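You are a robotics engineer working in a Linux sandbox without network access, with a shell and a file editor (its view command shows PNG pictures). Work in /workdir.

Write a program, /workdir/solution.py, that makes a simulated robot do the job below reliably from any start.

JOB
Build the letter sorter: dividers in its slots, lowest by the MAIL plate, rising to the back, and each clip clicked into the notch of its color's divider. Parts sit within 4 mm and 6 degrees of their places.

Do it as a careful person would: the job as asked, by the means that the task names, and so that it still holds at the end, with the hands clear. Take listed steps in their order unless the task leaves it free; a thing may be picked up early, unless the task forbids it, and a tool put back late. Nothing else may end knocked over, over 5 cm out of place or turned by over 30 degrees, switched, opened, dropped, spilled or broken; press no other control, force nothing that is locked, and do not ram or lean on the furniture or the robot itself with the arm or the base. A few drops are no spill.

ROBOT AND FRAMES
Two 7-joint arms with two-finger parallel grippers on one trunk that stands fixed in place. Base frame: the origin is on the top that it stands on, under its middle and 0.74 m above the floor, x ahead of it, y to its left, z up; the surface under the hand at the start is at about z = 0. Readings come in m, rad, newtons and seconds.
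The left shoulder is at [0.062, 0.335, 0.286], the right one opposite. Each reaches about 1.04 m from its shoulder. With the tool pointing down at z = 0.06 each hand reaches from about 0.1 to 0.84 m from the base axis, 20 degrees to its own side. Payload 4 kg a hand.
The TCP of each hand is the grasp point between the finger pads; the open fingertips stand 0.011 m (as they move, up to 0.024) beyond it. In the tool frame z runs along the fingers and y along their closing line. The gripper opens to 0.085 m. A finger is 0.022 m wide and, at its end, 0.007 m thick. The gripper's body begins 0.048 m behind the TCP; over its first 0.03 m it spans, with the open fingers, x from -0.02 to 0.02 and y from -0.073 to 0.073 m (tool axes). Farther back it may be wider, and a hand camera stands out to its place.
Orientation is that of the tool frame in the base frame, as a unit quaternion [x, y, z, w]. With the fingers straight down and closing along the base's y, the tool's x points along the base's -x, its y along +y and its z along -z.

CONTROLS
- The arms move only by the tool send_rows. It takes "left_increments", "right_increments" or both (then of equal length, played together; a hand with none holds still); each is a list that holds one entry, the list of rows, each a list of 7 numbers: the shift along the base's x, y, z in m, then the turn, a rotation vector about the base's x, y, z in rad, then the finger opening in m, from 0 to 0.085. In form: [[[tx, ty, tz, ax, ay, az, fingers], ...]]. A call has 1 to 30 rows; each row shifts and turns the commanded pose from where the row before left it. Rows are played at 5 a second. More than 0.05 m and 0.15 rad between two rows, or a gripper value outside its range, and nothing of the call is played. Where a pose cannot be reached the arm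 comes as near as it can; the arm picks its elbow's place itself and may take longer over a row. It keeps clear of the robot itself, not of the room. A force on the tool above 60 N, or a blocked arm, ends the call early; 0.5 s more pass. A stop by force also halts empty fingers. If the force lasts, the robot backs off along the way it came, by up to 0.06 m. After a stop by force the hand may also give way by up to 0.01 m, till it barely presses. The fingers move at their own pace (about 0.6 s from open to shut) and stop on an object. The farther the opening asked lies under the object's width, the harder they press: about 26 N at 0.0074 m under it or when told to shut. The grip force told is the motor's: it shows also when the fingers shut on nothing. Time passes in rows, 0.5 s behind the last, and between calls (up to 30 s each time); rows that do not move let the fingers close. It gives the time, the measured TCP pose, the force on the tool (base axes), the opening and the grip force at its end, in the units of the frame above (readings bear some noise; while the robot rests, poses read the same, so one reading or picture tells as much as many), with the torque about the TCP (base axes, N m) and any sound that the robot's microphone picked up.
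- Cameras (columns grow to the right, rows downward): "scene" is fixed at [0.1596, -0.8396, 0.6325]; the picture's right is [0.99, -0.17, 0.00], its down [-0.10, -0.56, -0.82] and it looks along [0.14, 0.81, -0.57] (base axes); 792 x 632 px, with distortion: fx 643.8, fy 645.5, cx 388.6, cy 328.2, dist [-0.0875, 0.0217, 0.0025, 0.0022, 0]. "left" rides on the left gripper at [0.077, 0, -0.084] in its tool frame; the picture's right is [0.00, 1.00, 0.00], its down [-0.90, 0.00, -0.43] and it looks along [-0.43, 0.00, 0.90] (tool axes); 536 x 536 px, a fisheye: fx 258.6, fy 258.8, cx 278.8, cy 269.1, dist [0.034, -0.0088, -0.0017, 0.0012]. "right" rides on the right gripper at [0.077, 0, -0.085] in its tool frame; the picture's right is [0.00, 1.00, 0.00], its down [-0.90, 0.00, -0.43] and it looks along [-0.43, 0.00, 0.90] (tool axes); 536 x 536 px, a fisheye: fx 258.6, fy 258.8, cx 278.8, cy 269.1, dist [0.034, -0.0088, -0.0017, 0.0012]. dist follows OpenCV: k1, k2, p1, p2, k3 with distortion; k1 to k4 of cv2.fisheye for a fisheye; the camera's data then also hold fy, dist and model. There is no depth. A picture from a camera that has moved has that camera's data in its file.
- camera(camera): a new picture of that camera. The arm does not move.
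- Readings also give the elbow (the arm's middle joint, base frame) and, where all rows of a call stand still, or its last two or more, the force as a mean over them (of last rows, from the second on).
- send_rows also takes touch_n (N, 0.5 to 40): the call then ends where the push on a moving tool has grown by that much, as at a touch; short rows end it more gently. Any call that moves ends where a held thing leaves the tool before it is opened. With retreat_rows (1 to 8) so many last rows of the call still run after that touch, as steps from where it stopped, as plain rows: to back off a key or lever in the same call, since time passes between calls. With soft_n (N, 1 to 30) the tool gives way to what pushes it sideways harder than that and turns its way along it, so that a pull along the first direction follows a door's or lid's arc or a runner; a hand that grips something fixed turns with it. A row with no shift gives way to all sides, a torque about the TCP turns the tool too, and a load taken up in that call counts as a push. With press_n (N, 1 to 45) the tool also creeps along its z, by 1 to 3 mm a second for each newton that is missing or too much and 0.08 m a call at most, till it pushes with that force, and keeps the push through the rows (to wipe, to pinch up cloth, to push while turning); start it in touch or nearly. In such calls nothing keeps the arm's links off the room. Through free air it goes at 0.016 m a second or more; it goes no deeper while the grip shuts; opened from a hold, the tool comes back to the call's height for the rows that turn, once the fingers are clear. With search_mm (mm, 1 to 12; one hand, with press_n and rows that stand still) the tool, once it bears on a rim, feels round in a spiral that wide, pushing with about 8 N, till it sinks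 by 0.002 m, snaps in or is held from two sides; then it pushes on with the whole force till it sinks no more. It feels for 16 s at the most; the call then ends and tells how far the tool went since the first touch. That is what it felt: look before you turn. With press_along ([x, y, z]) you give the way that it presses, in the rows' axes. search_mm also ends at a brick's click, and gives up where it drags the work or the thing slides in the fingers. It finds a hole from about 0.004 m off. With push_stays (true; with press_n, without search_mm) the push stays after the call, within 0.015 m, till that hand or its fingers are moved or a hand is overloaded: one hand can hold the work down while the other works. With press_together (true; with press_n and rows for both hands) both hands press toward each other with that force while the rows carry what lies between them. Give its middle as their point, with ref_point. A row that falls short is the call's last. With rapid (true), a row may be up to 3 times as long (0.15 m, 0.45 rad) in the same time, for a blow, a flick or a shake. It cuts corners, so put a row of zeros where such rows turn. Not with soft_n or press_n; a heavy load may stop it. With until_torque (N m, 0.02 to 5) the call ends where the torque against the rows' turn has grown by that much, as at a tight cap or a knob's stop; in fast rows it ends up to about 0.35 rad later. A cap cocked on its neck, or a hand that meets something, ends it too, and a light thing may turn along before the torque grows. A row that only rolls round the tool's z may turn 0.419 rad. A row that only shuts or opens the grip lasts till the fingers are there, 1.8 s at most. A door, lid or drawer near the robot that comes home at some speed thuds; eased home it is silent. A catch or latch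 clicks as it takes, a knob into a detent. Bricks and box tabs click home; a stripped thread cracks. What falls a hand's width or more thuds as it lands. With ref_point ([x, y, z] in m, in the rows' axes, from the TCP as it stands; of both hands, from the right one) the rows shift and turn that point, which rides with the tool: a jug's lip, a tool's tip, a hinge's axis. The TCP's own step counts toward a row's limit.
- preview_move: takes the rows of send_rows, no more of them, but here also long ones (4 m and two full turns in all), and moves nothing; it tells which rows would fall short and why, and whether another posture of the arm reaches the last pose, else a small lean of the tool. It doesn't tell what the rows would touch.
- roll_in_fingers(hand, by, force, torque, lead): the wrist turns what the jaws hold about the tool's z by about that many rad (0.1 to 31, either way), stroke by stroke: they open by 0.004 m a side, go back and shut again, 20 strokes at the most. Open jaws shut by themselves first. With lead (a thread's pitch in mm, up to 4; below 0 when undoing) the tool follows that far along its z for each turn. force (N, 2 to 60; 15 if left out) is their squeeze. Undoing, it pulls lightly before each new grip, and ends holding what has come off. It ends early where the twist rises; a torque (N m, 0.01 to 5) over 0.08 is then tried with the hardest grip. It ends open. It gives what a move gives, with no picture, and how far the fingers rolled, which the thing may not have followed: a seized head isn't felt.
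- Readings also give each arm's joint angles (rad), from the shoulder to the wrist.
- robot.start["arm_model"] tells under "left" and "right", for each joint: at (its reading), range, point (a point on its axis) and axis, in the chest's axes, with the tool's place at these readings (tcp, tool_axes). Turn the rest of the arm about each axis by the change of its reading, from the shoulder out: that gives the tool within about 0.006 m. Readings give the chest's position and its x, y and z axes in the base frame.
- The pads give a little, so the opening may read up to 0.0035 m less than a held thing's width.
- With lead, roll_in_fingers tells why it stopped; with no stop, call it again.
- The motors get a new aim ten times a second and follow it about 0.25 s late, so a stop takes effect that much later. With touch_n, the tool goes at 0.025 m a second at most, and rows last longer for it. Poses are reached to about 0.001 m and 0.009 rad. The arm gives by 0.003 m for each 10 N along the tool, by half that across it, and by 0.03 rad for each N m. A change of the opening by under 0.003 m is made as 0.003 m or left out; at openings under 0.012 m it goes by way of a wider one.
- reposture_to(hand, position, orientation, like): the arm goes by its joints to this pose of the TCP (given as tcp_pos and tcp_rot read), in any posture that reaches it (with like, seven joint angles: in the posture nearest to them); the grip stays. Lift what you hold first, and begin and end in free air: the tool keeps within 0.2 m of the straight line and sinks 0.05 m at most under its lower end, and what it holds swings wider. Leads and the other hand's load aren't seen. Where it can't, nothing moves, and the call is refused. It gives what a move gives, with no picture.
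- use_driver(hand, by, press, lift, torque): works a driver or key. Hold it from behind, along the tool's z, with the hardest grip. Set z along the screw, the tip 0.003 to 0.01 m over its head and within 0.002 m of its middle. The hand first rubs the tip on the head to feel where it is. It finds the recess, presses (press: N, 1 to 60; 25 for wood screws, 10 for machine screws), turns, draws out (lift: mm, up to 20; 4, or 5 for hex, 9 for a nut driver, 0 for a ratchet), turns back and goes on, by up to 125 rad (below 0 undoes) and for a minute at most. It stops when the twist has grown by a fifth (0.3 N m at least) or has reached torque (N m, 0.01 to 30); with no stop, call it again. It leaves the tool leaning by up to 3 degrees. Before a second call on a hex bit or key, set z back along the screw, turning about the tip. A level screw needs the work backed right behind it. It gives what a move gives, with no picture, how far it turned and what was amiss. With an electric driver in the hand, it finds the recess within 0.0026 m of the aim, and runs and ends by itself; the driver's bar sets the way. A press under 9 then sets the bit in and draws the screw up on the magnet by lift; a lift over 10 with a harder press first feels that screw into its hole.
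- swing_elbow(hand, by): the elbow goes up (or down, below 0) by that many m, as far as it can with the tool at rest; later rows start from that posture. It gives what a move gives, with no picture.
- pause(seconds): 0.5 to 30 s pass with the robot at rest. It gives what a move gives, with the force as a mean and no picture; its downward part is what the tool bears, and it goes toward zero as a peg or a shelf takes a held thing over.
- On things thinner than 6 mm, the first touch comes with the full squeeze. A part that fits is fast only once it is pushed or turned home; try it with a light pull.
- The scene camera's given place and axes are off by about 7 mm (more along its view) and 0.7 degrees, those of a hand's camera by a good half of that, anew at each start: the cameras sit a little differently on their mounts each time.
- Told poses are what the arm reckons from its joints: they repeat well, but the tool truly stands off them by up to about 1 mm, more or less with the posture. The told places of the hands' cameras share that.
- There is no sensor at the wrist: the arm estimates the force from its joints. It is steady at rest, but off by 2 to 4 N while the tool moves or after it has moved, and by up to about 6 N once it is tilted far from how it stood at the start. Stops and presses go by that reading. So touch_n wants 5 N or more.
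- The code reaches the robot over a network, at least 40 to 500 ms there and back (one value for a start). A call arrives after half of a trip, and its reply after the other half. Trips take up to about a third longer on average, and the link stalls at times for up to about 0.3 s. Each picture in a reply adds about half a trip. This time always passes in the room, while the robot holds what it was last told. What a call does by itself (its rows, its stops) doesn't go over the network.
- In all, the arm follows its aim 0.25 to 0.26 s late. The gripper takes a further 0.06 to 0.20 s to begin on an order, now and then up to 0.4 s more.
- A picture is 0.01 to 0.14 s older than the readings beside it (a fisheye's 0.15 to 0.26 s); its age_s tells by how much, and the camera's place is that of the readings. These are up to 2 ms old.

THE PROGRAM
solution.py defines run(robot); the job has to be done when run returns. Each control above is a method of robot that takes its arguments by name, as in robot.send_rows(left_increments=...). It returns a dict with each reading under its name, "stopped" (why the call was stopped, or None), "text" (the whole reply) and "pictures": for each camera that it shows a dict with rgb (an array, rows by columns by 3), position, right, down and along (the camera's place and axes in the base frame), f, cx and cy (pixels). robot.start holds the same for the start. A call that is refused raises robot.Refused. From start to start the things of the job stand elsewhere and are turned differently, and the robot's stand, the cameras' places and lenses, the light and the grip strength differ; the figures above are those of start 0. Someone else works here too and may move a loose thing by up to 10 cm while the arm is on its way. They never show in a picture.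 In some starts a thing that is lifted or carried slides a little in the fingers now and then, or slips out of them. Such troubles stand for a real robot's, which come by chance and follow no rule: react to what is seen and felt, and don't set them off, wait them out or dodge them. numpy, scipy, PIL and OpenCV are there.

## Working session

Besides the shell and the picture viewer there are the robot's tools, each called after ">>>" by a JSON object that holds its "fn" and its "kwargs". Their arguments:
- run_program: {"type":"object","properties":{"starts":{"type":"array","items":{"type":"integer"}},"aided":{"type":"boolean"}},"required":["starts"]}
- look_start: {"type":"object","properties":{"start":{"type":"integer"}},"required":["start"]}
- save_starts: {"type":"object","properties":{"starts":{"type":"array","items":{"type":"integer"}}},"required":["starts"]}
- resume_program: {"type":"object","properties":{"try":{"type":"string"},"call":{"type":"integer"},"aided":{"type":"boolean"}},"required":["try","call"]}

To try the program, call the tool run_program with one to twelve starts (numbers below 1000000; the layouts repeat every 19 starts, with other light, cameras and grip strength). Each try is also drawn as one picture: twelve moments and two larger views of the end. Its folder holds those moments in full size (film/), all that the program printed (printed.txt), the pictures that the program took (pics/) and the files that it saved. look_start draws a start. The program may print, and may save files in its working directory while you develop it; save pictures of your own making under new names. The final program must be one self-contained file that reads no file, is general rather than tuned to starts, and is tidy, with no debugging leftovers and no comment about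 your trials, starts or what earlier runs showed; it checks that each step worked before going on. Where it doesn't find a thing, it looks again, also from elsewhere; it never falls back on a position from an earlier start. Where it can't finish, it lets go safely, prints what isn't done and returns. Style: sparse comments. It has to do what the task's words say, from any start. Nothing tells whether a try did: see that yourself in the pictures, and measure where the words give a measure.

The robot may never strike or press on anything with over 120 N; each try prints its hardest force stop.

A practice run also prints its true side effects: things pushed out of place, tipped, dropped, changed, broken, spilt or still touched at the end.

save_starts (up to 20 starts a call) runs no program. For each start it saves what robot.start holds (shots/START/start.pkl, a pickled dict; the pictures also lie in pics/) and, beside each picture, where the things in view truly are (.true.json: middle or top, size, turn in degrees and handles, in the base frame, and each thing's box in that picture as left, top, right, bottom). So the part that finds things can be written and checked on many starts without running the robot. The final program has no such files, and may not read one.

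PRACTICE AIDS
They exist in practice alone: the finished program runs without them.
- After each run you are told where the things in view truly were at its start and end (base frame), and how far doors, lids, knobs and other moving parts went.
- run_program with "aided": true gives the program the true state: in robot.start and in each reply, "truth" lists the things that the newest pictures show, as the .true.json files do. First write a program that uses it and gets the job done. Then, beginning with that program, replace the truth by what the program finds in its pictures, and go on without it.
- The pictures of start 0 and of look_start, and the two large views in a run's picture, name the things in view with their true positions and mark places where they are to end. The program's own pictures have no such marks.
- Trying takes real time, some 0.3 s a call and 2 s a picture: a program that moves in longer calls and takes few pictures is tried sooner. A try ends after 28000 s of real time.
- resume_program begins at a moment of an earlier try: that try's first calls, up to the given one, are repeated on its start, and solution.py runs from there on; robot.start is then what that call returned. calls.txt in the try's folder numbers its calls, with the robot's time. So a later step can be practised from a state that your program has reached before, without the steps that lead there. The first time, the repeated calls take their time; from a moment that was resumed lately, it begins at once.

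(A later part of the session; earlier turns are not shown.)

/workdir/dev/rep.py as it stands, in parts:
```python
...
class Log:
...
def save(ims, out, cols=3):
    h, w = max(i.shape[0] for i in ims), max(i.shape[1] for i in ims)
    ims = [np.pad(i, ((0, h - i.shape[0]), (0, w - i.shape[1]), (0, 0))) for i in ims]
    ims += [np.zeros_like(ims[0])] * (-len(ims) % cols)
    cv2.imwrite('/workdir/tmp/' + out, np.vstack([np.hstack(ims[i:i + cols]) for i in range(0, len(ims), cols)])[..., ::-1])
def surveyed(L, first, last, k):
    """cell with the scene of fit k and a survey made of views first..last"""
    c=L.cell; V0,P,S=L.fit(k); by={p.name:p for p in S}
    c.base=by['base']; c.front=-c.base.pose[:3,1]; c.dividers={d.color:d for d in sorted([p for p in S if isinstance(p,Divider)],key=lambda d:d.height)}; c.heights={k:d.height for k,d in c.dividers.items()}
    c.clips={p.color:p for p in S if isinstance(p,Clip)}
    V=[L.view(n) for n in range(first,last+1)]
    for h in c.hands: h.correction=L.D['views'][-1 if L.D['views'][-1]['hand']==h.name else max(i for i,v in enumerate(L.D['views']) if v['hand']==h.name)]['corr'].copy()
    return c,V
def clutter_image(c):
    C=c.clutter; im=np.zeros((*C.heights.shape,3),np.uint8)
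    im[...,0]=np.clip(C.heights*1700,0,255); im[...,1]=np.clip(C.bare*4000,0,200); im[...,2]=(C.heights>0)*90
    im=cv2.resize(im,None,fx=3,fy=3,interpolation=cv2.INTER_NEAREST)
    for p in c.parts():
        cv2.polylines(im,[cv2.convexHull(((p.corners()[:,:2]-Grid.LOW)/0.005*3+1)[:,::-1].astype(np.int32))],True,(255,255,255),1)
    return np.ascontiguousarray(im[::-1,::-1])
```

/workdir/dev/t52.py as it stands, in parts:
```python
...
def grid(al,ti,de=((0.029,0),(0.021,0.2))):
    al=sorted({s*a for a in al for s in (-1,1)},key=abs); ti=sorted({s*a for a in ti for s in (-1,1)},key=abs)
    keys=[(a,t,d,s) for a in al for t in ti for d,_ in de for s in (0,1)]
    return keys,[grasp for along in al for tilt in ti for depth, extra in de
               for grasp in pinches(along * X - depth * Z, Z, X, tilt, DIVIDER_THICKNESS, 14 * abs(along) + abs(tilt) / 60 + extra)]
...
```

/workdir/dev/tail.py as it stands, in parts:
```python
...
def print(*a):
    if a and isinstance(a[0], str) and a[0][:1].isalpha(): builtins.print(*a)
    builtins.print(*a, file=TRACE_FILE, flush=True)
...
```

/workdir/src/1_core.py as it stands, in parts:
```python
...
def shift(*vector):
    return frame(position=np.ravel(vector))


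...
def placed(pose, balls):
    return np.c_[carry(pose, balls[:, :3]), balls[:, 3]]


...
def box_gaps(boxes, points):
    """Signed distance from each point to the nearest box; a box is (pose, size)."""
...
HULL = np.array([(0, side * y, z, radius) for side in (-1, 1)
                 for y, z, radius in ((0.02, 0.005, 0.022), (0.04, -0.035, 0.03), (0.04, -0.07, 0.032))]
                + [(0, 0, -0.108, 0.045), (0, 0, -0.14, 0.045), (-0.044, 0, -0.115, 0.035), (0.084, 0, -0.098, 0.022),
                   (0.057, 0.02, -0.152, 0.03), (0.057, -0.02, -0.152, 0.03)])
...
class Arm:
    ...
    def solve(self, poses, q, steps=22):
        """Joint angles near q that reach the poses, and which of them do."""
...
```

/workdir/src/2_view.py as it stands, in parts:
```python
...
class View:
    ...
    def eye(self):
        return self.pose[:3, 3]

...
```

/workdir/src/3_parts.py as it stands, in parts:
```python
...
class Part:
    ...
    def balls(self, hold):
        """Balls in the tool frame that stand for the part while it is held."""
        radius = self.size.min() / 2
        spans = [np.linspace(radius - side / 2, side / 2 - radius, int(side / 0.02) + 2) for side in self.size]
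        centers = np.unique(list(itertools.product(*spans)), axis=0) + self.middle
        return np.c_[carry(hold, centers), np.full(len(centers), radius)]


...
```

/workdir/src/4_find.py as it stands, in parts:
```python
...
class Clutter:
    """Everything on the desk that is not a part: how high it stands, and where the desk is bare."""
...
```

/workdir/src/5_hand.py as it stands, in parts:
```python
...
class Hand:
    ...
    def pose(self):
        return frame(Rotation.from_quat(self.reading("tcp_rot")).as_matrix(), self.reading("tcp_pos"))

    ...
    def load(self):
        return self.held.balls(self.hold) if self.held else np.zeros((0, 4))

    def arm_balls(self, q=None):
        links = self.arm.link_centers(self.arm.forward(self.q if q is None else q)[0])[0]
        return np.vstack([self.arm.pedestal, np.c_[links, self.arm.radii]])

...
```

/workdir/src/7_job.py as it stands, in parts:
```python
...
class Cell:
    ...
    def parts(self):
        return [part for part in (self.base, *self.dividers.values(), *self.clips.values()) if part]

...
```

View /tmp/bag.png

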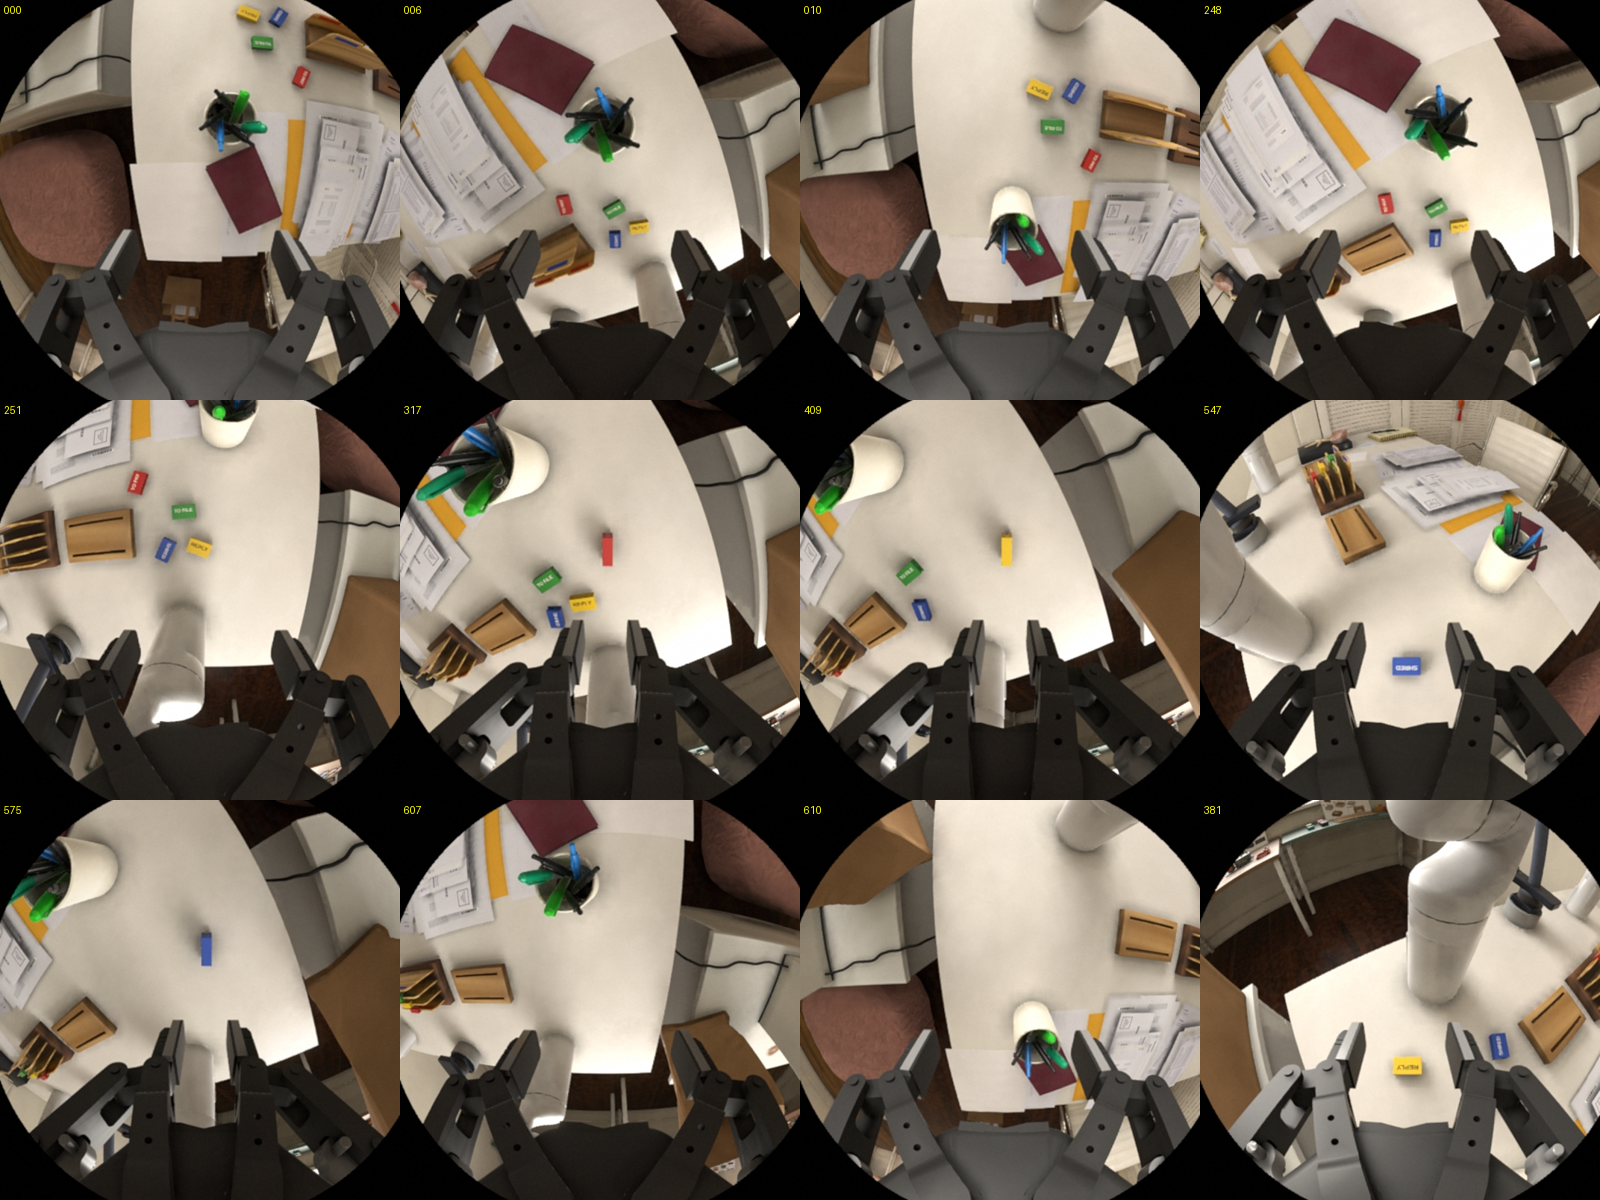

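```bash
cd /workdir && cat dev/tail.py | head -80; sed -n 360,400p runs/034_start53/calls.txt | tr '\n' ';'; ls runs | grep -E "^03[0-2]|^02[0-9]" | tr '\n' ' '; ls runs/*/log.pkl | wc -l
python - <<'E'
from PIL import Image, ImageDraw
import glob
ims=[('34_53','runs/034_start53/pics/251_right.png'),('34_53','runs/034_start53/pics/317_right.png'),('34_53','runs/034_start53/pics/010_right.png'),
     ('34_53','runs/034_start53/pics/381_right.png'),('34_53','runs/034_start53/pics/385_right.png'),('34_53','runs/034_start53/pics/322_right.png')]
W=536
im=Image.new('RGB',(3*W,2*W))
for i,(n,f) in enumerate(ims):
    p=Image.open(f).convert('RGB'); d=ImageDraw.Draw(p); d.text((4,4),f.split('/')[-1],fill='yellow')
    for k in range(0,536,50):
        d.line([(k,0),(k,5)],fill='cyan'); d.line([(0,k),(5,k)],fill='cyan')
    im.paste(p,((i%3)*W,(i//3)*W))
im.save('/tmp/bag.png')
E
```

```text
# ---- development logging
import pickle, time, traceback, os
np.set_printoptions(precision=2, suppress=True, linewidth=200)
LOG = []
import builtins
TRACE_FILE = open('trace.txt', 'w') if os.path.basename(os.getcwd()) != 'workdir' else None
def print(*a):
    if a and isinstance(a[0], str) and a[0][:1].isalpha(): builtins.print(*a)
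    builtins.print(*a, file=TRACE_FILE, flush=True)
def six(p): return np.r_[p[:3,3]*1000,np.degrees(Rotation.from_matrix(p[:3,:3]).as_rotvec())]
_vi = View.__init__
def _view_init(self, picture, hand):
    _vi(self, picture, hand); self.n = len(LOG)
    LOG.append(dict(pic={k: v for k, v in picture.items() if k != 'rgb'}, hand=hand.name, reply={k: v for k, v in hand.cell.reply.items() if k not in ('pictures','text','truth')}, corr=hand.correction.copy(), mounts=list(hand.mounts)))
View.__init__ = _view_init
FITS = []
def state(p): return (type(p).__name__, getattr(p,'color',None), getattr(p,'height',None), p.pose.copy(), [c.name for c in p.carried])
_fit = fit
QUIET = [0]
def fit(views, parts, scene, free, reach=10, paints=None):
    before = [p.pose.copy() for p in parts]
    rec = dict(views=[v.n for v in views], parts=[state(p) for p in parts], scene=[state(p) for p in scene], corr={v.hand.name: v.hand.correction.copy() for v in views})
    r = _fit(views, parts, scene, free, reach, paints)
    if not QUIET[0]:
        rec['after'] = [state(p) for p in parts]; rec['offsets']=[v.offset.copy() for v in views]; FITS.append(rec)
        print('      fit#%d' % (len(FITS)-1), [v.n for v in views], '; '.join('%s %.2f %s' % (p.name, s, np.round(six(inverse(b) @ p.pose),1).tolist()) for p, s, b in zip(parts, r, before)))
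    return r
def wrap(cls, name, quiet=False, show=None):
    f = getattr(cls, name)
    def g(self, *a, **k):
        cell = self if isinstance(self, Cell) else self.cell
        t0, c0 = cell.reply['t'], time.process_time()
        if show is None: print('%6.0f %s %s' % (t0, name, ' '.join(getattr(x, 'name', '') for x in a if hasattr(x, 'name'))))
        QUIET[0] += quiet
        try: r = f(self, *a, **k)
        finally: QUIET[0] -= quiet
        if show: show(self, a, r, time.process_time() - c0)
        return r
    setattr(cls, name, g)
def show_calibrate(c, a, r, cpu): print('%6.0f calibrated views..%d' % (c.reply['t'], len(LOG)-1), [np.round(six(h.correction),2).tolist() for h in c.hands], c.front)
wrap(Cell, 'calibrate', False, show_calibrate)
def show_survey(c, a, r, cpu):
    print('%6.0f surveyed cpu %.0f views..%d' % (c.reply['t'], cpu, len(LOG)-1), 'corr', [np.round(six(h.correction),1).tolist() for h in c.hands])
    for p in c.parts(): print('       ', p.name, getattr(p,'height',''), np.round(p.pose[:3,3]*1000,1), 'yaw %.1f' % heading(p.pose), 'up', p.pose[2,:3], [x.name for x in p.carried])
def show_plans(s, a, r, cpu):
    print('       plans %d cpu %.1f' % (len(r), cpu), [(round(float(p.cost),2), p.hand.name, np.round(six(p.grasp.pose)[:3]).tolist(), round(float(np.degrees(np.arccos(np.clip(-(s.part.pose@p.grasp.pose)[2,2],-1,1))))), np.round(p.goal[:3,3],2).tolist()) for p in r[:1]])
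def off_seat(h):
    if not h.held: return ''
    p=h.held; c=h.cell; carrier=c.base if isinstance(p,Divider) else next((d for d in c.base.carried if d.color==p.color),None)
    if carrier is None: return ''
    pose=h.pose@h.hold; seat=max(p.seats(carrier),key=lambda s:s[:3,0]@pose[:3,0])
    if distance(pose,seat)>0.04: return ''
    low=(0,0,-p.height) if isinstance(p,Divider) else (0,0,-0.0125)
    return 'off '+str(np.round((carry(pose,low)-carry(seat,low))@c.base.pose[:3,:3]*1000,1).tolist())
def show_feel(h, a, r, cpu): print('       feel %.1f of %.1f' % (r*1000, a[0]*1000), off_seat(h), 'snap' if h.snapped else '')
def show_search(h, a, r, cpu): print('       search %.1f' % (r*1000), off_seat(h), 'snap' if h.snapped else '', (h.cell.reply['stopped'] or '')[30:150])
def show_in(c, a, r, cpu): print('       in slot', r)
def show_held(c, a, r, cpu): print('       held', np.round(six(a[0].hold),1).tolist(), 'corr', np.round(six(a[0].correction),2).tolist())
wrap(Hand,'search',False,show_search); wrap(Cell,'is_in_slot',False,show_in); wrap(Cell,'locate_held',False,show_held)
_so = Hand.set_opening
def set_opening(self, opening):
    closing = opening < self.opening and not self.held and self.pose[2, 3] < 0.14
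    _so(self, opening)
    if closing: print('       shut to %.1f reads %.1f' % (opening * 1000, self.width * 1000), self.reading('wrist_force'))
Hand.set_opening = set_opening
_cg = Hand.check_grip
def check_grip(self):
    if self.held and self.width < self.grasp.span - 0.003:
        print('       SLIP at %.1f' % self.cell.reply['t'], self.held.name, 'tcp', np.round(self.pose[:3,3]*1000), 'from', np.round(self.origin[:3,3]*1000), self.cell.reply['stopped'], [l for l in self.cell.reply['text'].split('\n') if 'heard' in l])
    _cg(self)
Hand.check_grip = check_grip
def show_settle(h, a, r, cpu): print('       settle', np.round(six(inverse(a[0]) @ h.pose),1).tolist())
def show_look(h, a, r, cpu):
    if not r: print('       no look', h.name, np.round(a[0],2))
def show_press(h, a, r, cpu): print('       press', h.snapped, off_seat(h), h.reading('wrist_force'))
def show_grip(h, a, r, cpu): print('       grip', h.name, h.width, h.reading('gripper_force'), h.reading('wrist_force'))
def show_travel(h, a, r, cpu):
    if not r: print('       no travel', h.name, np.round(h.q,2), np.round(a[0],2))
360 808.8 s send_rows;361 811.5 s reposture_to;362 812.9 s pause;363 813.2 s camera;364 813.8 s preview_move;365 819.0 s send_rows;366 820.3 s pause;367 820.7 s camera;368 822.0 s send_rows;369 823.0 s send_rows;370 825.6 s send_rows;371 826.6 s send_rows;372 828.0 s send_rows;373 831.4 s send_rows;374 837.0 s reposture_to;375 840.1 s send_rows;376 841.5 s pause;377 841.8 s camera;378 844.0 s send_rows;379 845.1 s send_rows;380 846.2 s send_rows;381 848.7 s send_rows;382 851.1 s send_rows;383 852.9 s send_rows;384 854.8 s send_rows;385 860.8 s send_rows;386 865.3 s reposture_to;387 867.3 s reposture_to;388 869.5 s reposture_to;389 872.5 s reposture_to;390 873.9 s pause;391 874.2 s camera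;392 874.8 s preview_move;393 880.4 s send_rows;394 881.8 s pause;395 882.1 s camera;396 883.5 s send_rows;397 884.5 s send_rows;398 885.6 s send_rows;399 888.2 s send_rows;400 889.3 s send_rows;020_start1 020_start2 020_start3 020_start4 020_start5 020_start7 020_start8 020_start9 021_start1 022_start24 022_start25 022_start26 022_start27 022_start28 022_start29 023_start30 023_start31 024_start0 024_start1 024_start10 024_start11 024_start2 024_start3 024_start4 024_start5 024_start6 024_start7 024_start8 024_start9 025_start0 025_start1 025_start10 025_start11 025_start2 025_start3 025_start4 025_start5 025_start6 025_start7 025_start8 025_start9 026_start11 026_start2 026_start4 026_start7 027_start11 027_start2 027_start4 027_start7 028_start1 028_start11 028_start2 028_start3 028_start4 028_start6 028_start7 028_start9 029_start9 030_start3 031_start7 032_start32 032_start34 032_start36 032_start37 032_start38 032_start40 032_start45 032_start49 87
```

View /tmp/bag.png

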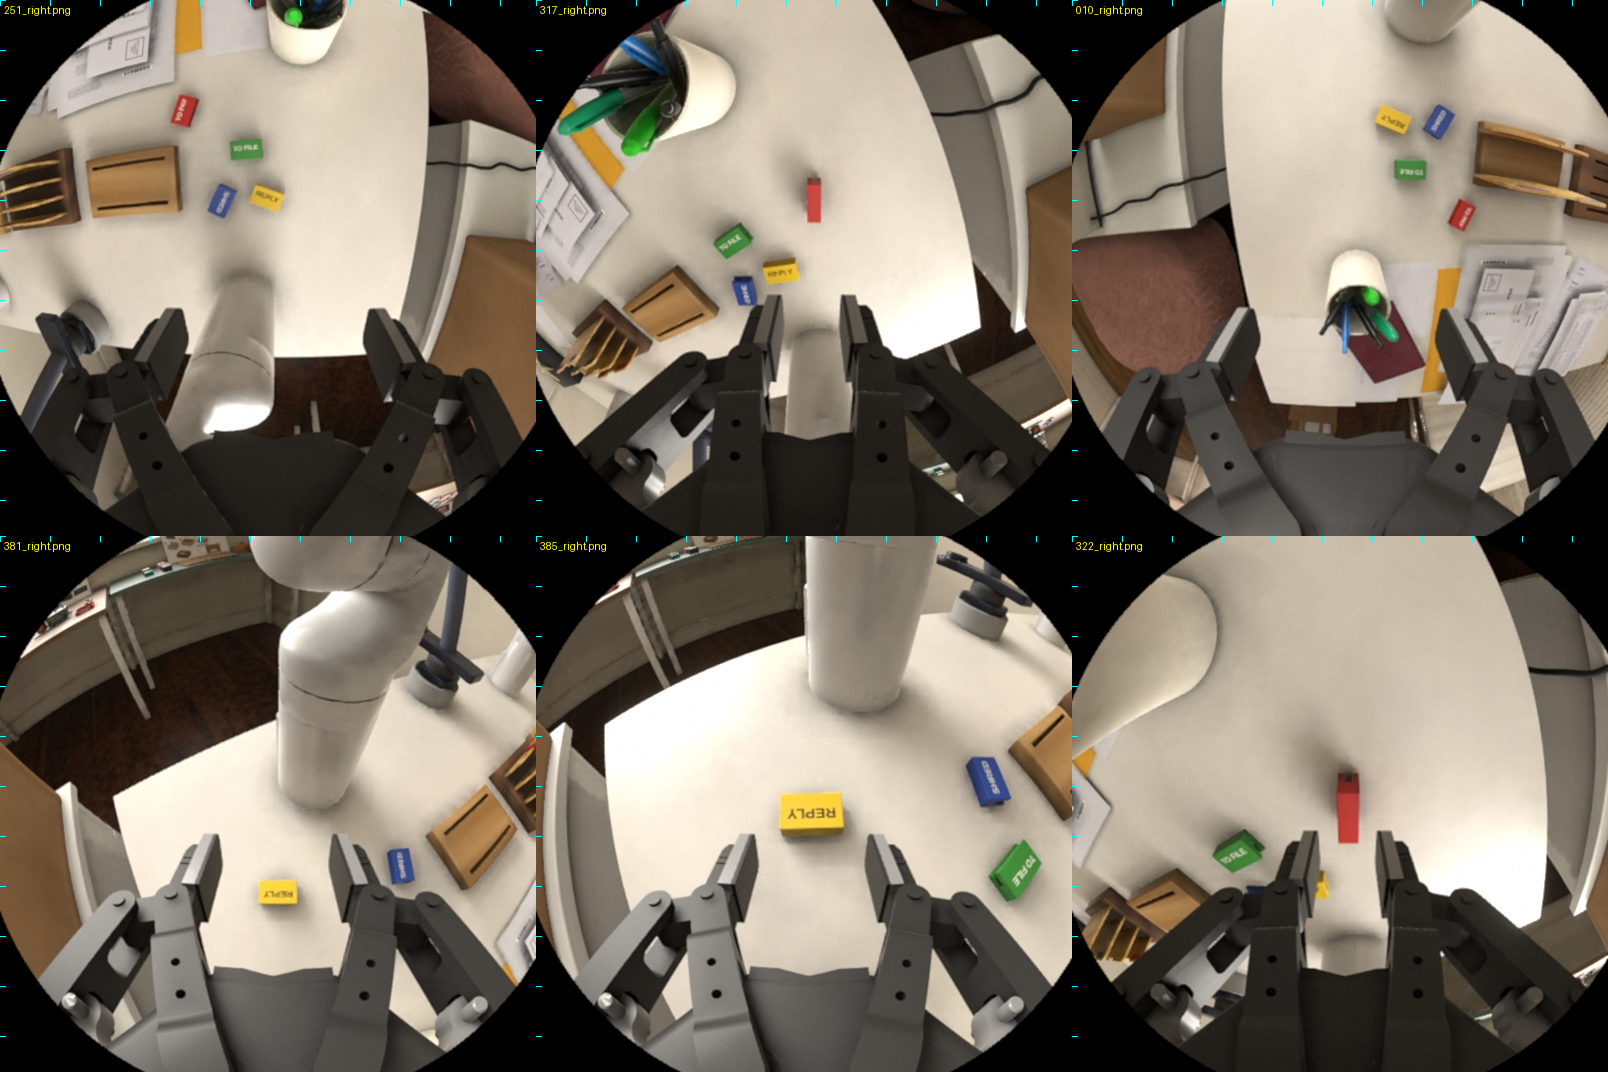

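```bash
cd /workdir && sed -n 80,140p dev/tail.py; cat dev/rep.py
```

```text
    if not r: print('       no travel', h.name, np.round(h.q,2), np.round(a[0],2))
def show_reposture(h, a, r, cpu):
    if not r: print('       refused', h.name, np.round(a[0],2))
    elif np.abs(h.q-a[0]).max()>0.15: print('       other posture', h.name, np.round(a[0],2), h.q)
def show_reach(h, a, r, cpu):
    if not r: print('       cannot reach')
for n in ('seat_divider','mount_clip','click_on','push_home','set_down','back_off','free_clip','insert'): wrap(Cell, n)
wrap(Cell, 'survey', True, show_survey)
wrap(Planner, 'plans', False, show_plans)
for n, s in dict(feel_down=show_feel, settle=show_settle, aim=show_look, press=show_press, grip=show_grip, travel=show_travel, reposture=show_reposture, can_follow=show_reach, has_room_along=lambda h, a, r, cpu: print('       low way', r, 'z', np.round(np.percentile(a[0][:, 2, 3], [0, 50, 100])*1000), 'n', len(a[0]))).items(): wrap(Hand, n, False, s)
_run = run
def run(robot):
    _rp = robot.reposture_to
    def reposture_to(**k):
        try: return _rp(**k)
        except robot.Refused as e: print('       why:', str(e)[:260]); raise
    robot.reposture_to = reposture_to
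    try: _run(robot)
    except Exception:
        print(traceback.format_exc()); raise
    finally:
        pickle.dump(dict(start={k: v for k, v in robot.start.items() if k != 'text'}, views=LOG, fits=FITS), open('log.pkl', 'wb'))
        print('cpu', round(time.process_time()), 'MB', __import__('resource').getrusage(0).ru_maxrss // 1024)
exec(open('/workdir/dev/off.py').read())
class Log:
    def __init__(s, run):
        s.dir = run if os.path.isdir(run) else glob.glob('/workdir/runs/%s' % run)[0]
        s.D = D = pickle.load(open(s.dir + '/log.pkl', 'rb'))
        s.robot = FakeRobot(); s.robot.start = D['start']
        s.cell = Cell(s.robot); s.H = {h.name: h for h in s.cell.hands}; s.cache = {}
        s.files = [f for f in sorted(glob.glob(s.dir + '/pics/*.png'), key=lambda f: int(os.path.basename(f).split('_')[0])) if not os.path.basename(f).startswith('000')]
    def view(s, n, corr=True):
        v = s.D['views'][n]; h = s.H[v['hand']]
        s.cell.reply = v['reply']; h.mounts = list(v['mounts'])
        if corr: h.correction = v['corr'].copy()
        if n not in s.cache:
            pic = dict(v['pic'])
            if 'rgb' not in pic: pic['rgb'] = cv2.imread(s.files[v.get('k', n)])[..., ::-1]
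            s.cache[n] = View(pic, h); s.cache[n].n = n
        return s.cache[n]
    def make(s, states):
        out = []
        for kind, color, height, pose, carried in states:
            p = Base(pose.copy()) if kind == 'Base' else Divider(color, height, pose.copy()) if kind == 'Divider' else Clip(color, pose.copy())
            p.names = carried; out.append(p)
        by = {p.name: p for p in out}
        for p in out:
            for n in p.names:
                if n in by: p.carried.append(by[n])
        return by
    def fit(s, k, after=True):
        F = s.D['fits'][k]; V = [s.view(n) for n in F['views']]
        for v, o in zip(V, F['offsets']): v.offset = o.copy() if after else np.eye(4); v.hand.correction = F['corr'][v.hand.name].copy()
        names = [p for p in s.make(F['parts'])]
        allst = {n: st for n, st in zip(s.make(F['scene']), F['scene'])}
        allst.update(zip(names, F['after'] if after else F['parts']))
        by = s.make(list(allst.values()))
        return V, [by[n] for n in names], list(by.values())
    def show(s, ks, out, zoom=3, size=600, cols=3):
        ims = []
        for k in ks:
            V, P, S = s.fit(k)
            for v in V:
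                im = np.ascontiguousarray(draw(v, P, S, zoom, size)); cv2.putText(im, 'fit %d view %d' % (k, v.n), (5, 20), 0, 0.6, (255, 0, 0), 2); ims.append(im)
        save(ims, out, cols)
def save(ims, out, cols=3):
    h, w = max(i.shape[0] for i in ims), max(i.shape[1] for i in ims)
    ims = [np.pad(i, ((0, h - i.shape[0]), (0, w - i.shape[1]), (0, 0))) for i in ims]
    ims += [np.zeros_like(ims[0])] * (-len(ims) % cols)
    cv2.imwrite('/workdir/tmp/' + out, np.vstack([np.hstack(ims[i:i + cols]) for i in range(0, len(ims), cols)])[..., ::-1])
def surveyed(L, first, last, k):
    """cell with the scene of fit k and a survey made of views first..last"""
    c=L.cell; V0,P,S=L.fit(k); by={p.name:p for p in S}
    c.base=by['base']; c.front=-c.base.pose[:3,1]; c.dividers={d.color:d for d in sorted([p for p in S if isinstance(p,Divider)],key=lambda d:d.height)}; c.heights={k:d.height for k,d in c.dividers.items()}
    c.clips={p.color:p for p in S if isinstance(p,Clip)}
    V=[L.view(n) for n in range(first,last+1)]
    for h in c.hands: h.correction=L.D['views'][-1 if L.D['views'][-1]['hand']==h.name else max(i for i,v in enumerate(L.D['views']) if v['hand']==h.name)]['corr'].copy()
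    return c,V
def clutter_image(c):
    C=c.clutter; im=np.zeros((*C.heights.shape,3),np.uint8)
    im[...,0]=np.clip(C.heights*1700,0,255); im[...,1]=np.clip(C.bare*4000,0,200); im[...,2]=(C.heights>0)*90
    im=cv2.resize(im,None,fx=3,fy=3,interpolation=cv2.INTER_NEAREST)
    for p in c.parts():
        cv2.polylines(im,[cv2.convexHull(((p.corners()[:,:2]-Grid.LOW)/0.005*3+1)[:,::-1].astype(np.int32))],True,(255,255,255),1)
    return np.ascontiguousarray(im[::-1,::-1])
```

```bash
cd /workdir && cat > dev/t57.py <<'E'
import json, numpy as np, cv2
def ray(run,n,uv):
    d=json.load(open(f'/workdir/runs/{run}/pics/{n}_right.json'))
    K=np.array([[d['f'],0,d['cx']],[0,d['fy'],d['cy']],[0,0,1]])
    p=np.array([(uv[0]-d['cx'])/d['f'],(uv[1]-d['cy'])/d['fy']]); td=np.linalg.norm(p); t=td
    for _ in range(20): t=td/np.polyval(np.r_[d['dist'][::-1],1],t*t)
    v=np.r_[np.sin(t)*p/td,np.cos(t)]
    return np.array(d['position']), v@np.array([d['right'],d['down'],d['along']])
def tri(obs):
    A=np.zeros((3,3));b=np.zeros(3);R=[ray(*o) for o in obs]
    for p,v in R: M=np.eye(3)-np.outer(v,v); A+=M; b+=M@p
    x=np.linalg.solve(A,b); return np.round(x,3),[round(float(np.linalg.norm(np.cross(x-p,v))),3) for p,v in R]
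if __name__=='__main__':
    r='034_start53'
    print('bag near corner',tri([(r,'251',(468,237)),(r,'317',(491,189)),(r,'010',(92,112))]))
    print('bag far corner',tri([(r,'317',(495,330)),(r,'381',(57,253))]))
    print('cabinet corner',tri([(r,'251',(469,121)),(r,'317',(432,48)),(r,'010',(121,226))]))
    print('desk corner',tri([(r,'317',(444,328)),(r,'381',(114,260)),(r,'385',(69,188))]))
E
python dev/t57.py; cat dev/off.py | head -40; ls dev
```

```text
bag near corner (array([ 0.17 , -0.702, -0.007]), [0.002, 0.001, 0.002])
bag far corner (array([-0.138, -0.703,  0.009]), [0.004, 0.004])
cabinet corner (array([ 0.358, -0.668, -0.001]), [0.003, 0.003, 0.004])
desk corner (array([-0.064, -0.593,  0.   ]), [0.003, 0.001, 0.002])
import glob, pickle, sys, os, json
from cam import tile, grid
for f in sorted(glob.glob('/workdir/src/[1-8]_*.py')): exec(compile(open(f).read(),f,'exec'))
np.set_printoptions(precision=2,suppress=True,linewidth=200)
class FakeRobot:
    class Refused(Exception): pass
class FakeCell:
    def __init__(s,start):
        s.robot=FakeRobot(); s.robot.start=start; s.reply=start; s.hands=[Hand('right',s),Hand('left',s)]
def load_survey(f):
    D=pickle.load(open(f,'rb')); st=dict(D['start'],pictures=D['startpics'])
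    c=FakeCell(st); H={h.name:h for h in c.hands}; V=[]
    for v in D['views']:
        c.reply=v['reply']; w=View(v['pic'],H[v['hand']]); w.tag=v['tag']; V.append(w)
    T={t['name']:t for v in D['views'] for t in v['reply'].get('truth',[])}
    T.update({t['name']:t for t in D['truth']})
    return c,V,T
SURVEYS=sorted(glob.glob('/workdir/runs/00[67]*/data.pkl'))
def u8(v): return np.clip(v.rgb*200,0,255).astype(np.uint8)
def draw(view,parts,scene,zoom=3,size=None,paints=None):
    os_=[Outline(view,p,scene,paints) for p in parts]; os_=[o for o in os_ if len(o.local)]
    im=cv2.resize(u8(view),None,fx=zoom,fy=zoom,interpolation=cv2.INTER_CUBIC)
    pts=[]
    for o in os_:
        o.measure(3)
        uv=(view.project(o.points)+0.5)*zoom-0.5; pts.append(uv)
        for p,f,m in zip(uv,o.found,o.miss):
            cv2.circle(im,(int(p[0]*16),int(p[1]*16)),14,(0,255,255) if f and abs(m)<1.5 else (255,0,255),-1,cv2.LINE_AA,4)
    if size:
        c=np.vstack(pts).mean(0).astype(int) if pts else np.array(im.shape[:2])//2
        im=np.pad(im,((size,size),(size,size),(0,0)))[c[1]+size//2:c[1]+size+size//2,c[0]+size//2:c[0]+size+size//2]
    return im
def six(p): return np.r_[p[:3,3]*1000,np.degrees(Rotation.from_matrix(p[:3,:3]).as_rotvec())]
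def true_base(T):
    b=T['letter sorter base']; return shift(b['centre'][0],b['centre'][1],0)@turn(Z,b['yaw'])
def DEBUG(*a): pass
def calibrate(c,V,T):
    for h in c.hands:
        base=Base(true_base(T)); W=[v for v in V if v.tag=='calib' and v.hand is h]
        fit(W,[base],[],{base:leeway((10,10,0),(0,0,5)),h:leeway(4,0.4)},14)
brief.sh
build.sh
cam.py
clut.py
drop.py
e1.py
ear.py
ed.py
h1.py
h2.py
head.py
kin.py
mkres.py
mkres2.py
off.py
rep.py
sv.py
t1.py
t10.py
t11.py
t12.py
t13.py
t14.py
t15.py
t16.py
t17.py
t18.py
t19.py
t2.py
t20.py
t21.py
t22.py
t23.py
t24.py
t25.py
t26.py
t27.py
t3.py
t30.py
t31.py
t32.py
t33.py
t34.py
t35.py
t36.py
t37.py
t4.py
t40.py
t41.py
t42.py
t43.py
t44.py
t45.py
t5.py
t50.py
t51.py
t52.py
t53.py
t54.py
t55.py
t56.py
t57.py
t58.py
t6.py
t7.py
t8.py
t9.py
t_survey.py
tail.py
x1.py
x2.py
x3.py
x4.py
x_common.py
```

```bash
cd /workdir && python - <<'E'
from PIL import Image, ImageDraw
import json
for s in (2,4): print(s,json.load(open(f'shots/{s}/pics/000_scene.json'))['position'],json.load(open(f'shots/{s}/pics/000_right.json'))['position'])
im=Image.new('RGB',(1600,1270))
im.paste(Image.open('shots/2/pics/000_scene.png'),(0,0)); im.paste(Image.open('shots/4/pics/000_scene.png'),(800,0))
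import glob
a=Image.open('runs/034_start59/film.png'); b=Image.open('runs/033_start42/film.png')
im.paste(a.crop((640,600,1280,1000)).resize((800,500)),(0,640)); im.paste(b.crop((640,600,1280,1000)).resize((800,500)),(800,640))
im.save('/tmp/bag.png')
E
```

```text
2 [-0.34, 0.67, 1.1279] [0.369, -0.1167, 0.4019]
4 [0.8831, 0.0315, 0.7693] [0.362, -0.1387, 0.3302]
```

View /tmp/bag.png

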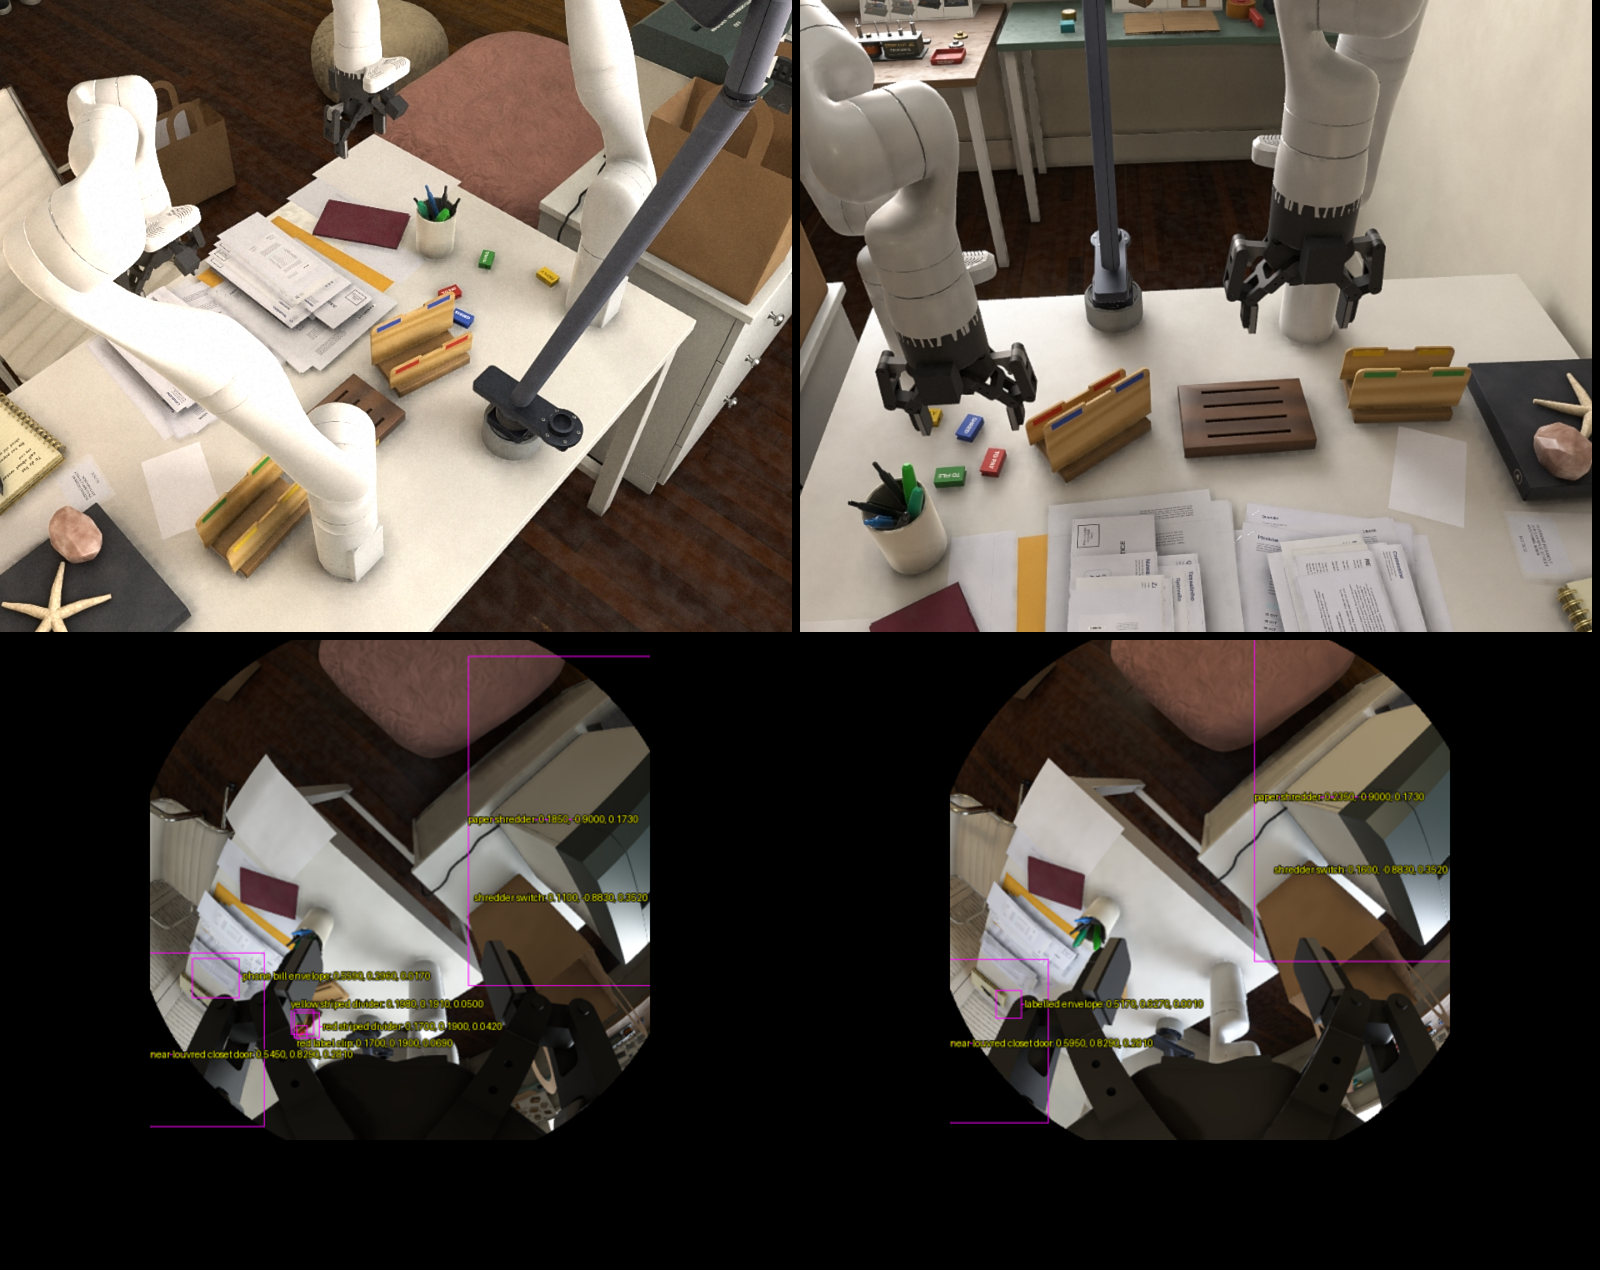

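```bash
cd /workdir && cat > dev/t59.py <<'E'
import json, numpy as np, cv2
from PIL import Image
d=json.load(open('shots/2/pics/000_scene.json')); print(d)
K=np.array([[d['f'],0,d['cx']],[0,d.get('fy',d['f']),d['cy']],[0,0,1]]); R=np.array([d['right'],d['down'],d['along']]); p=np.array(d['position']); D=np.array(d.get('dist',[0,0,0,0,0.]))
im=cv2.resize(cv2.imread('shots/2/pics/000_scene.png'),None,fx=3,fy=3,interpolation=cv2.INTER_CUBIC)
def pr(P): return cv2.projectPoints(((np.array(P)-p)@R.T).reshape(-1,1,3),np.zeros(3),np.zeros(3),K,D)[0].reshape(-1,2)*3
for z in (0,0.1,0.2,0.3,0.4):
    a=pr([(0.12,-0.552,z),(-0.19,-0.552,z)]).astype(int); cv2.line(im,tuple(a[0]),tuple(a[1]),(255,255,0),1); cv2.putText(im,str(z),tuple(a[0]-(50,0)),0,0.8,(255,0,0),2)
for x in (0.12,-0.19):
    a=pr([(x,-0.552,0),(x,-0.552,0.4)]).astype(int); cv2.line(im,tuple(a[0]),tuple(a[1]),(255,255,0),1)
cv2.imwrite('/tmp/bag.png',im[:1000,1500:])
E
python dev/t59.py
cat > dev/t60.py <<'E'
exec(open('/workdir/dev/rep.py').read())
for run in sorted(glob.glob('/workdir/runs/0[23]*/log.pkl')):
    r=os.path.dirname(run)
    if not os.path.basename(r).startswith(('022','023','028','032')): continue
    try: L=Log(r)
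    except Exception as e: print(r,e); continue
    b=[s for F in L.D['fits'] for s in F['after'] if s[0]=='Base']
    if not b: continue
    bx,by=b[-1][3][:2,3]; h=L.H['right']; out=[]
    box=[(shift(bx-0.245,by-0.742-0.09,0.17),(0.31,0.18,0.34))]
    for v in L.D['views']:
        L.cell.reply=v['reply']; balls=np.vstack([h.arm_balls()[len(h.arm.pedestal):],placed(h.pose,HULL)])
        out.append((box_gaps(box,balls[:,:3])-balls[:,3]).min())
    hb=h.arm_balls(h.home)
    print(os.path.basename(r),np.round([bx,by],2),'min gaps',np.round(np.sort(out)[:4]*1000),'home',round((box_gaps(box,hb[:,:3])-hb[:,3]).min()*1000))
E
python dev/t60.py
```

```text
{'position': [-0.34, 0.67, 1.1279], 'right': [-0.7405, -0.672, 0.0], 'down': [-0.5201, 0.5731, -0.6333], 'along': [0.4256, -0.469, -0.7739], 'f': 798.3, 'cx': 388.6, 'cy': 328.2, 'fy': 800.4, 'dist': [-0.0875, 0.0217, 0.0025, 0.0022, 0], 'model': 'radial', 'age_s': 0.02}
022_start24 [0.26 0.04] min gaps [183. 209. 211. 222.] home 293
022_start25 [0.26 0.14] min gaps [-55.   8.  29.  91.] home 195
022_start26 [0.21 0.2 ] min gaps [ 67.  75. 112. 112.] home 138
022_start27 [0.21 0.04] min gaps [ 36.  64. 128. 132.] home 294
022_start28 [0.26 0.09] min gaps [-33.  34. 135. 135.] home 246
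022_start29 [0.26 0.14] min gaps [61. 87. 87. 87.] home 195
023_start30 [0.22 0.19] min gaps [ 72.  74. 113. 116.] home 146
023_start31 [0.26 0.15] min gaps [125. 146. 170. 170.] home 190
028_start1 [0.21 0.09] min gaps [154. 167. 196. 212.] home 245
028_start11 [0.21 0.19] min gaps [ 74.  78. 116. 117.] home 145
028_start2 [0.21 0.19] min gaps [ 74.  78. 116. 118.] home 146
028_start3 [0.26 0.04] min gaps [ 82. 161. 184. 211.] home 294
028_start4 [0.26 0.19] min gaps [23. 39. 42. 53.] home 146
028_start6 [0.26 0.14] min gaps [ 86. 110. 131. 150.] home 195
028_start7 [0.22 0.19] min gaps [ 74.  77. 115. 118.] home 148
028_start9 [0.26 0.09] min gaps [135. 160. 172. 200.] home 245
032_start32 [0.26 0.19] min gaps [ 42.  60.  85. 102.] home 145
032_start34 [0.26 0.04] min gaps [-65. -15. 152. 163.] home 292
032_start36 [0.26 0.04] min gaps [143. 153. 170. 170.] home 293
032_start37 [0.26 0.09] min gaps [135. 135. 160. 172.] home 244
032_start38 [0.21 0.09] min gaps [-23.  51. 152. 155.] home 246
032_start40 [0.21 0.19] min gaps [ 73.  78.  94. 114.] home 145
032_start45 [0.21 0.19] min gaps [ 11.  70.  74. 116.] home 147
032_start49 [0.21 0.19] min gaps [47. 63. 73. 76.] home 146
```

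View /tmp/bag.png

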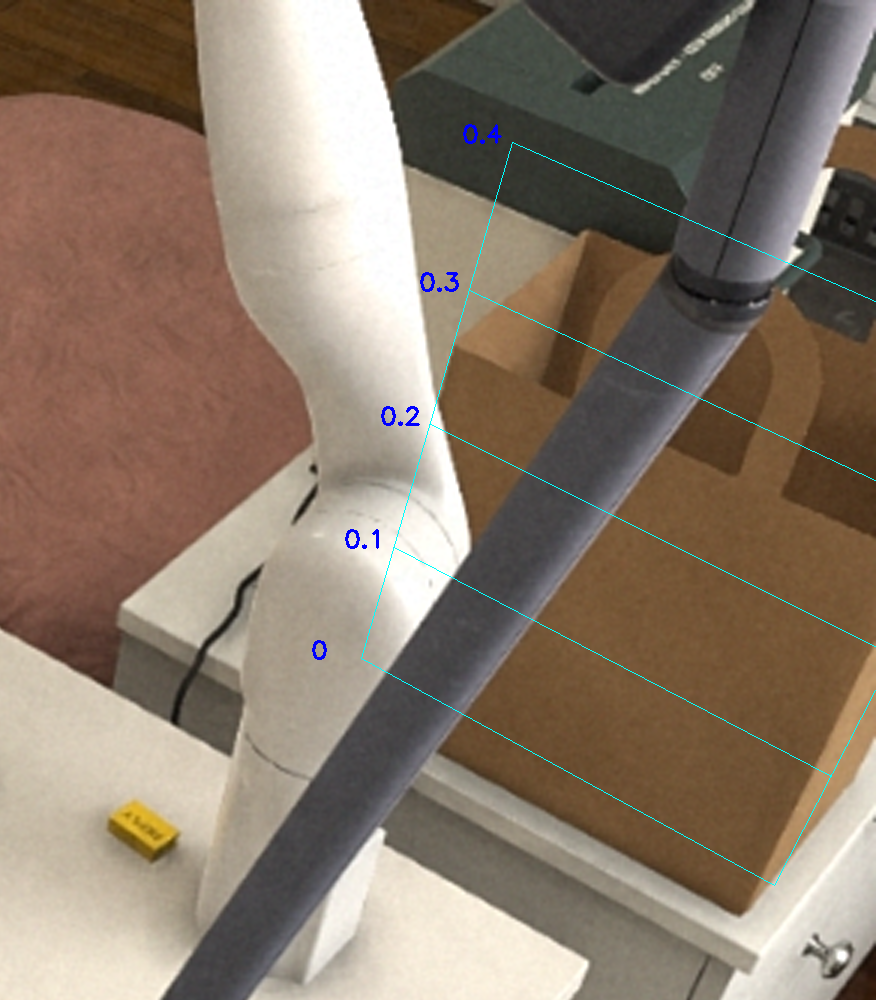

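```bash
cd /workdir && cat > dev/t61.py <<'E'
exec(open('/workdir/dev/rep.py').read())
def surveys(L):
    z=[abs(v['pic']['position'][2]-0.35)<0.004 for v in L.D['views']]
    out=[];k=0
    while k<len(z):
        if z[k]:
            j=k
            while j+1<len(z) and z[j+1]: j+=1
            if j-k>=6: out.append((k,min(j,k+10)))
            k=j+1
        else: k+=1
    return out
if __name__=='__main__':
  ims=[]
  for r in sorted(glob.glob('/workdir/runs/%s*/log.pkl'%sys.argv[1])):
    r=os.path.dirname(r); L=Log(r); res=[]
    for a,b in surveys(L):
        ks=[k for k,F in enumerate(L.D['fits']) if min(F['views'])>b and any(s[0]=='Base' for s in F['scene'])] or [len(L.D['fits'])-1]
        c,V=surveyed(L,a,b,ks[0]); c.clutter=C=Clutter(V,c.parts())
        ys=C.grid.xy[0,:,1]; xs=C.grid.xy[:,0,0]
        rows=(C.bare[(xs>0.14)&(xs<0.36)]>0).mean(0)
        e=ys[(rows<0.15)&(ys<-0.4)]
        res.append(round(float((e.max() if len(e) else -0.68)-(c.base.pose[1,3]-0.633))*1000))
        if len(res)==1: ims.append(clutter_image(c)[:,400:])
        L.cache={}
    print(os.path.basename(r),np.round(c.base.pose[:2,3],2),'edge error mm',res,flush=True)
  save(ims,'edge%s.png'%sys.argv[1],4)
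E
(python dev/t61.py 032 & python dev/t61.py 028; wait)
```

```text
028_start1 [0.21 0.09] edge error mm [13, 14]
032_start32 [0.26 0.19] edge error mm [12, 12, 12, 12]
032_start34 [0.26 0.04] edge error mm [12, 12, 17]
028_start11 [0.21 0.19] edge error mm [13, 7, 13, 13, 13, 8, 13]
032_start36 [0.26 0.04] edge error mm [12, 13, 18]
028_start2 [0.21 0.19] edge error mm [12, 8, 13, 13, 12, 12]
032_start37 [0.26 0.09] edge error mm [-42, -22, -1, -36, 13, -72, -31, -6, 9, 8, -26]
028_start3 [0.26 0.04] edge error mm [12, 13, 18, 14, 18, 13, 13]
032_start38 [0.21 0.09] edge error mm [13, 13, 18, 19]
028_start4 [0.26 0.19] edge error mm [14, 9, 14, 13]
032_start40 [0.21 0.19] edge error mm [12, 11, 12, 12]
032_start45 [0.21 0.19] edge error mm [13, 8, 14]
028_start6 [0.26 0.14] edge error mm [13, 13, 18, 18, 17]
032_start49 [0.21 0.19] edge error mm [14, 9, 14, 13]
028_start7 [0.21 0.19] edge error mm [12, 11, 16, 16, 16, 16]
028_start9 [0.26 0.09] edge error mm [13, 13, 18, 14, 18, 13, 13]
```

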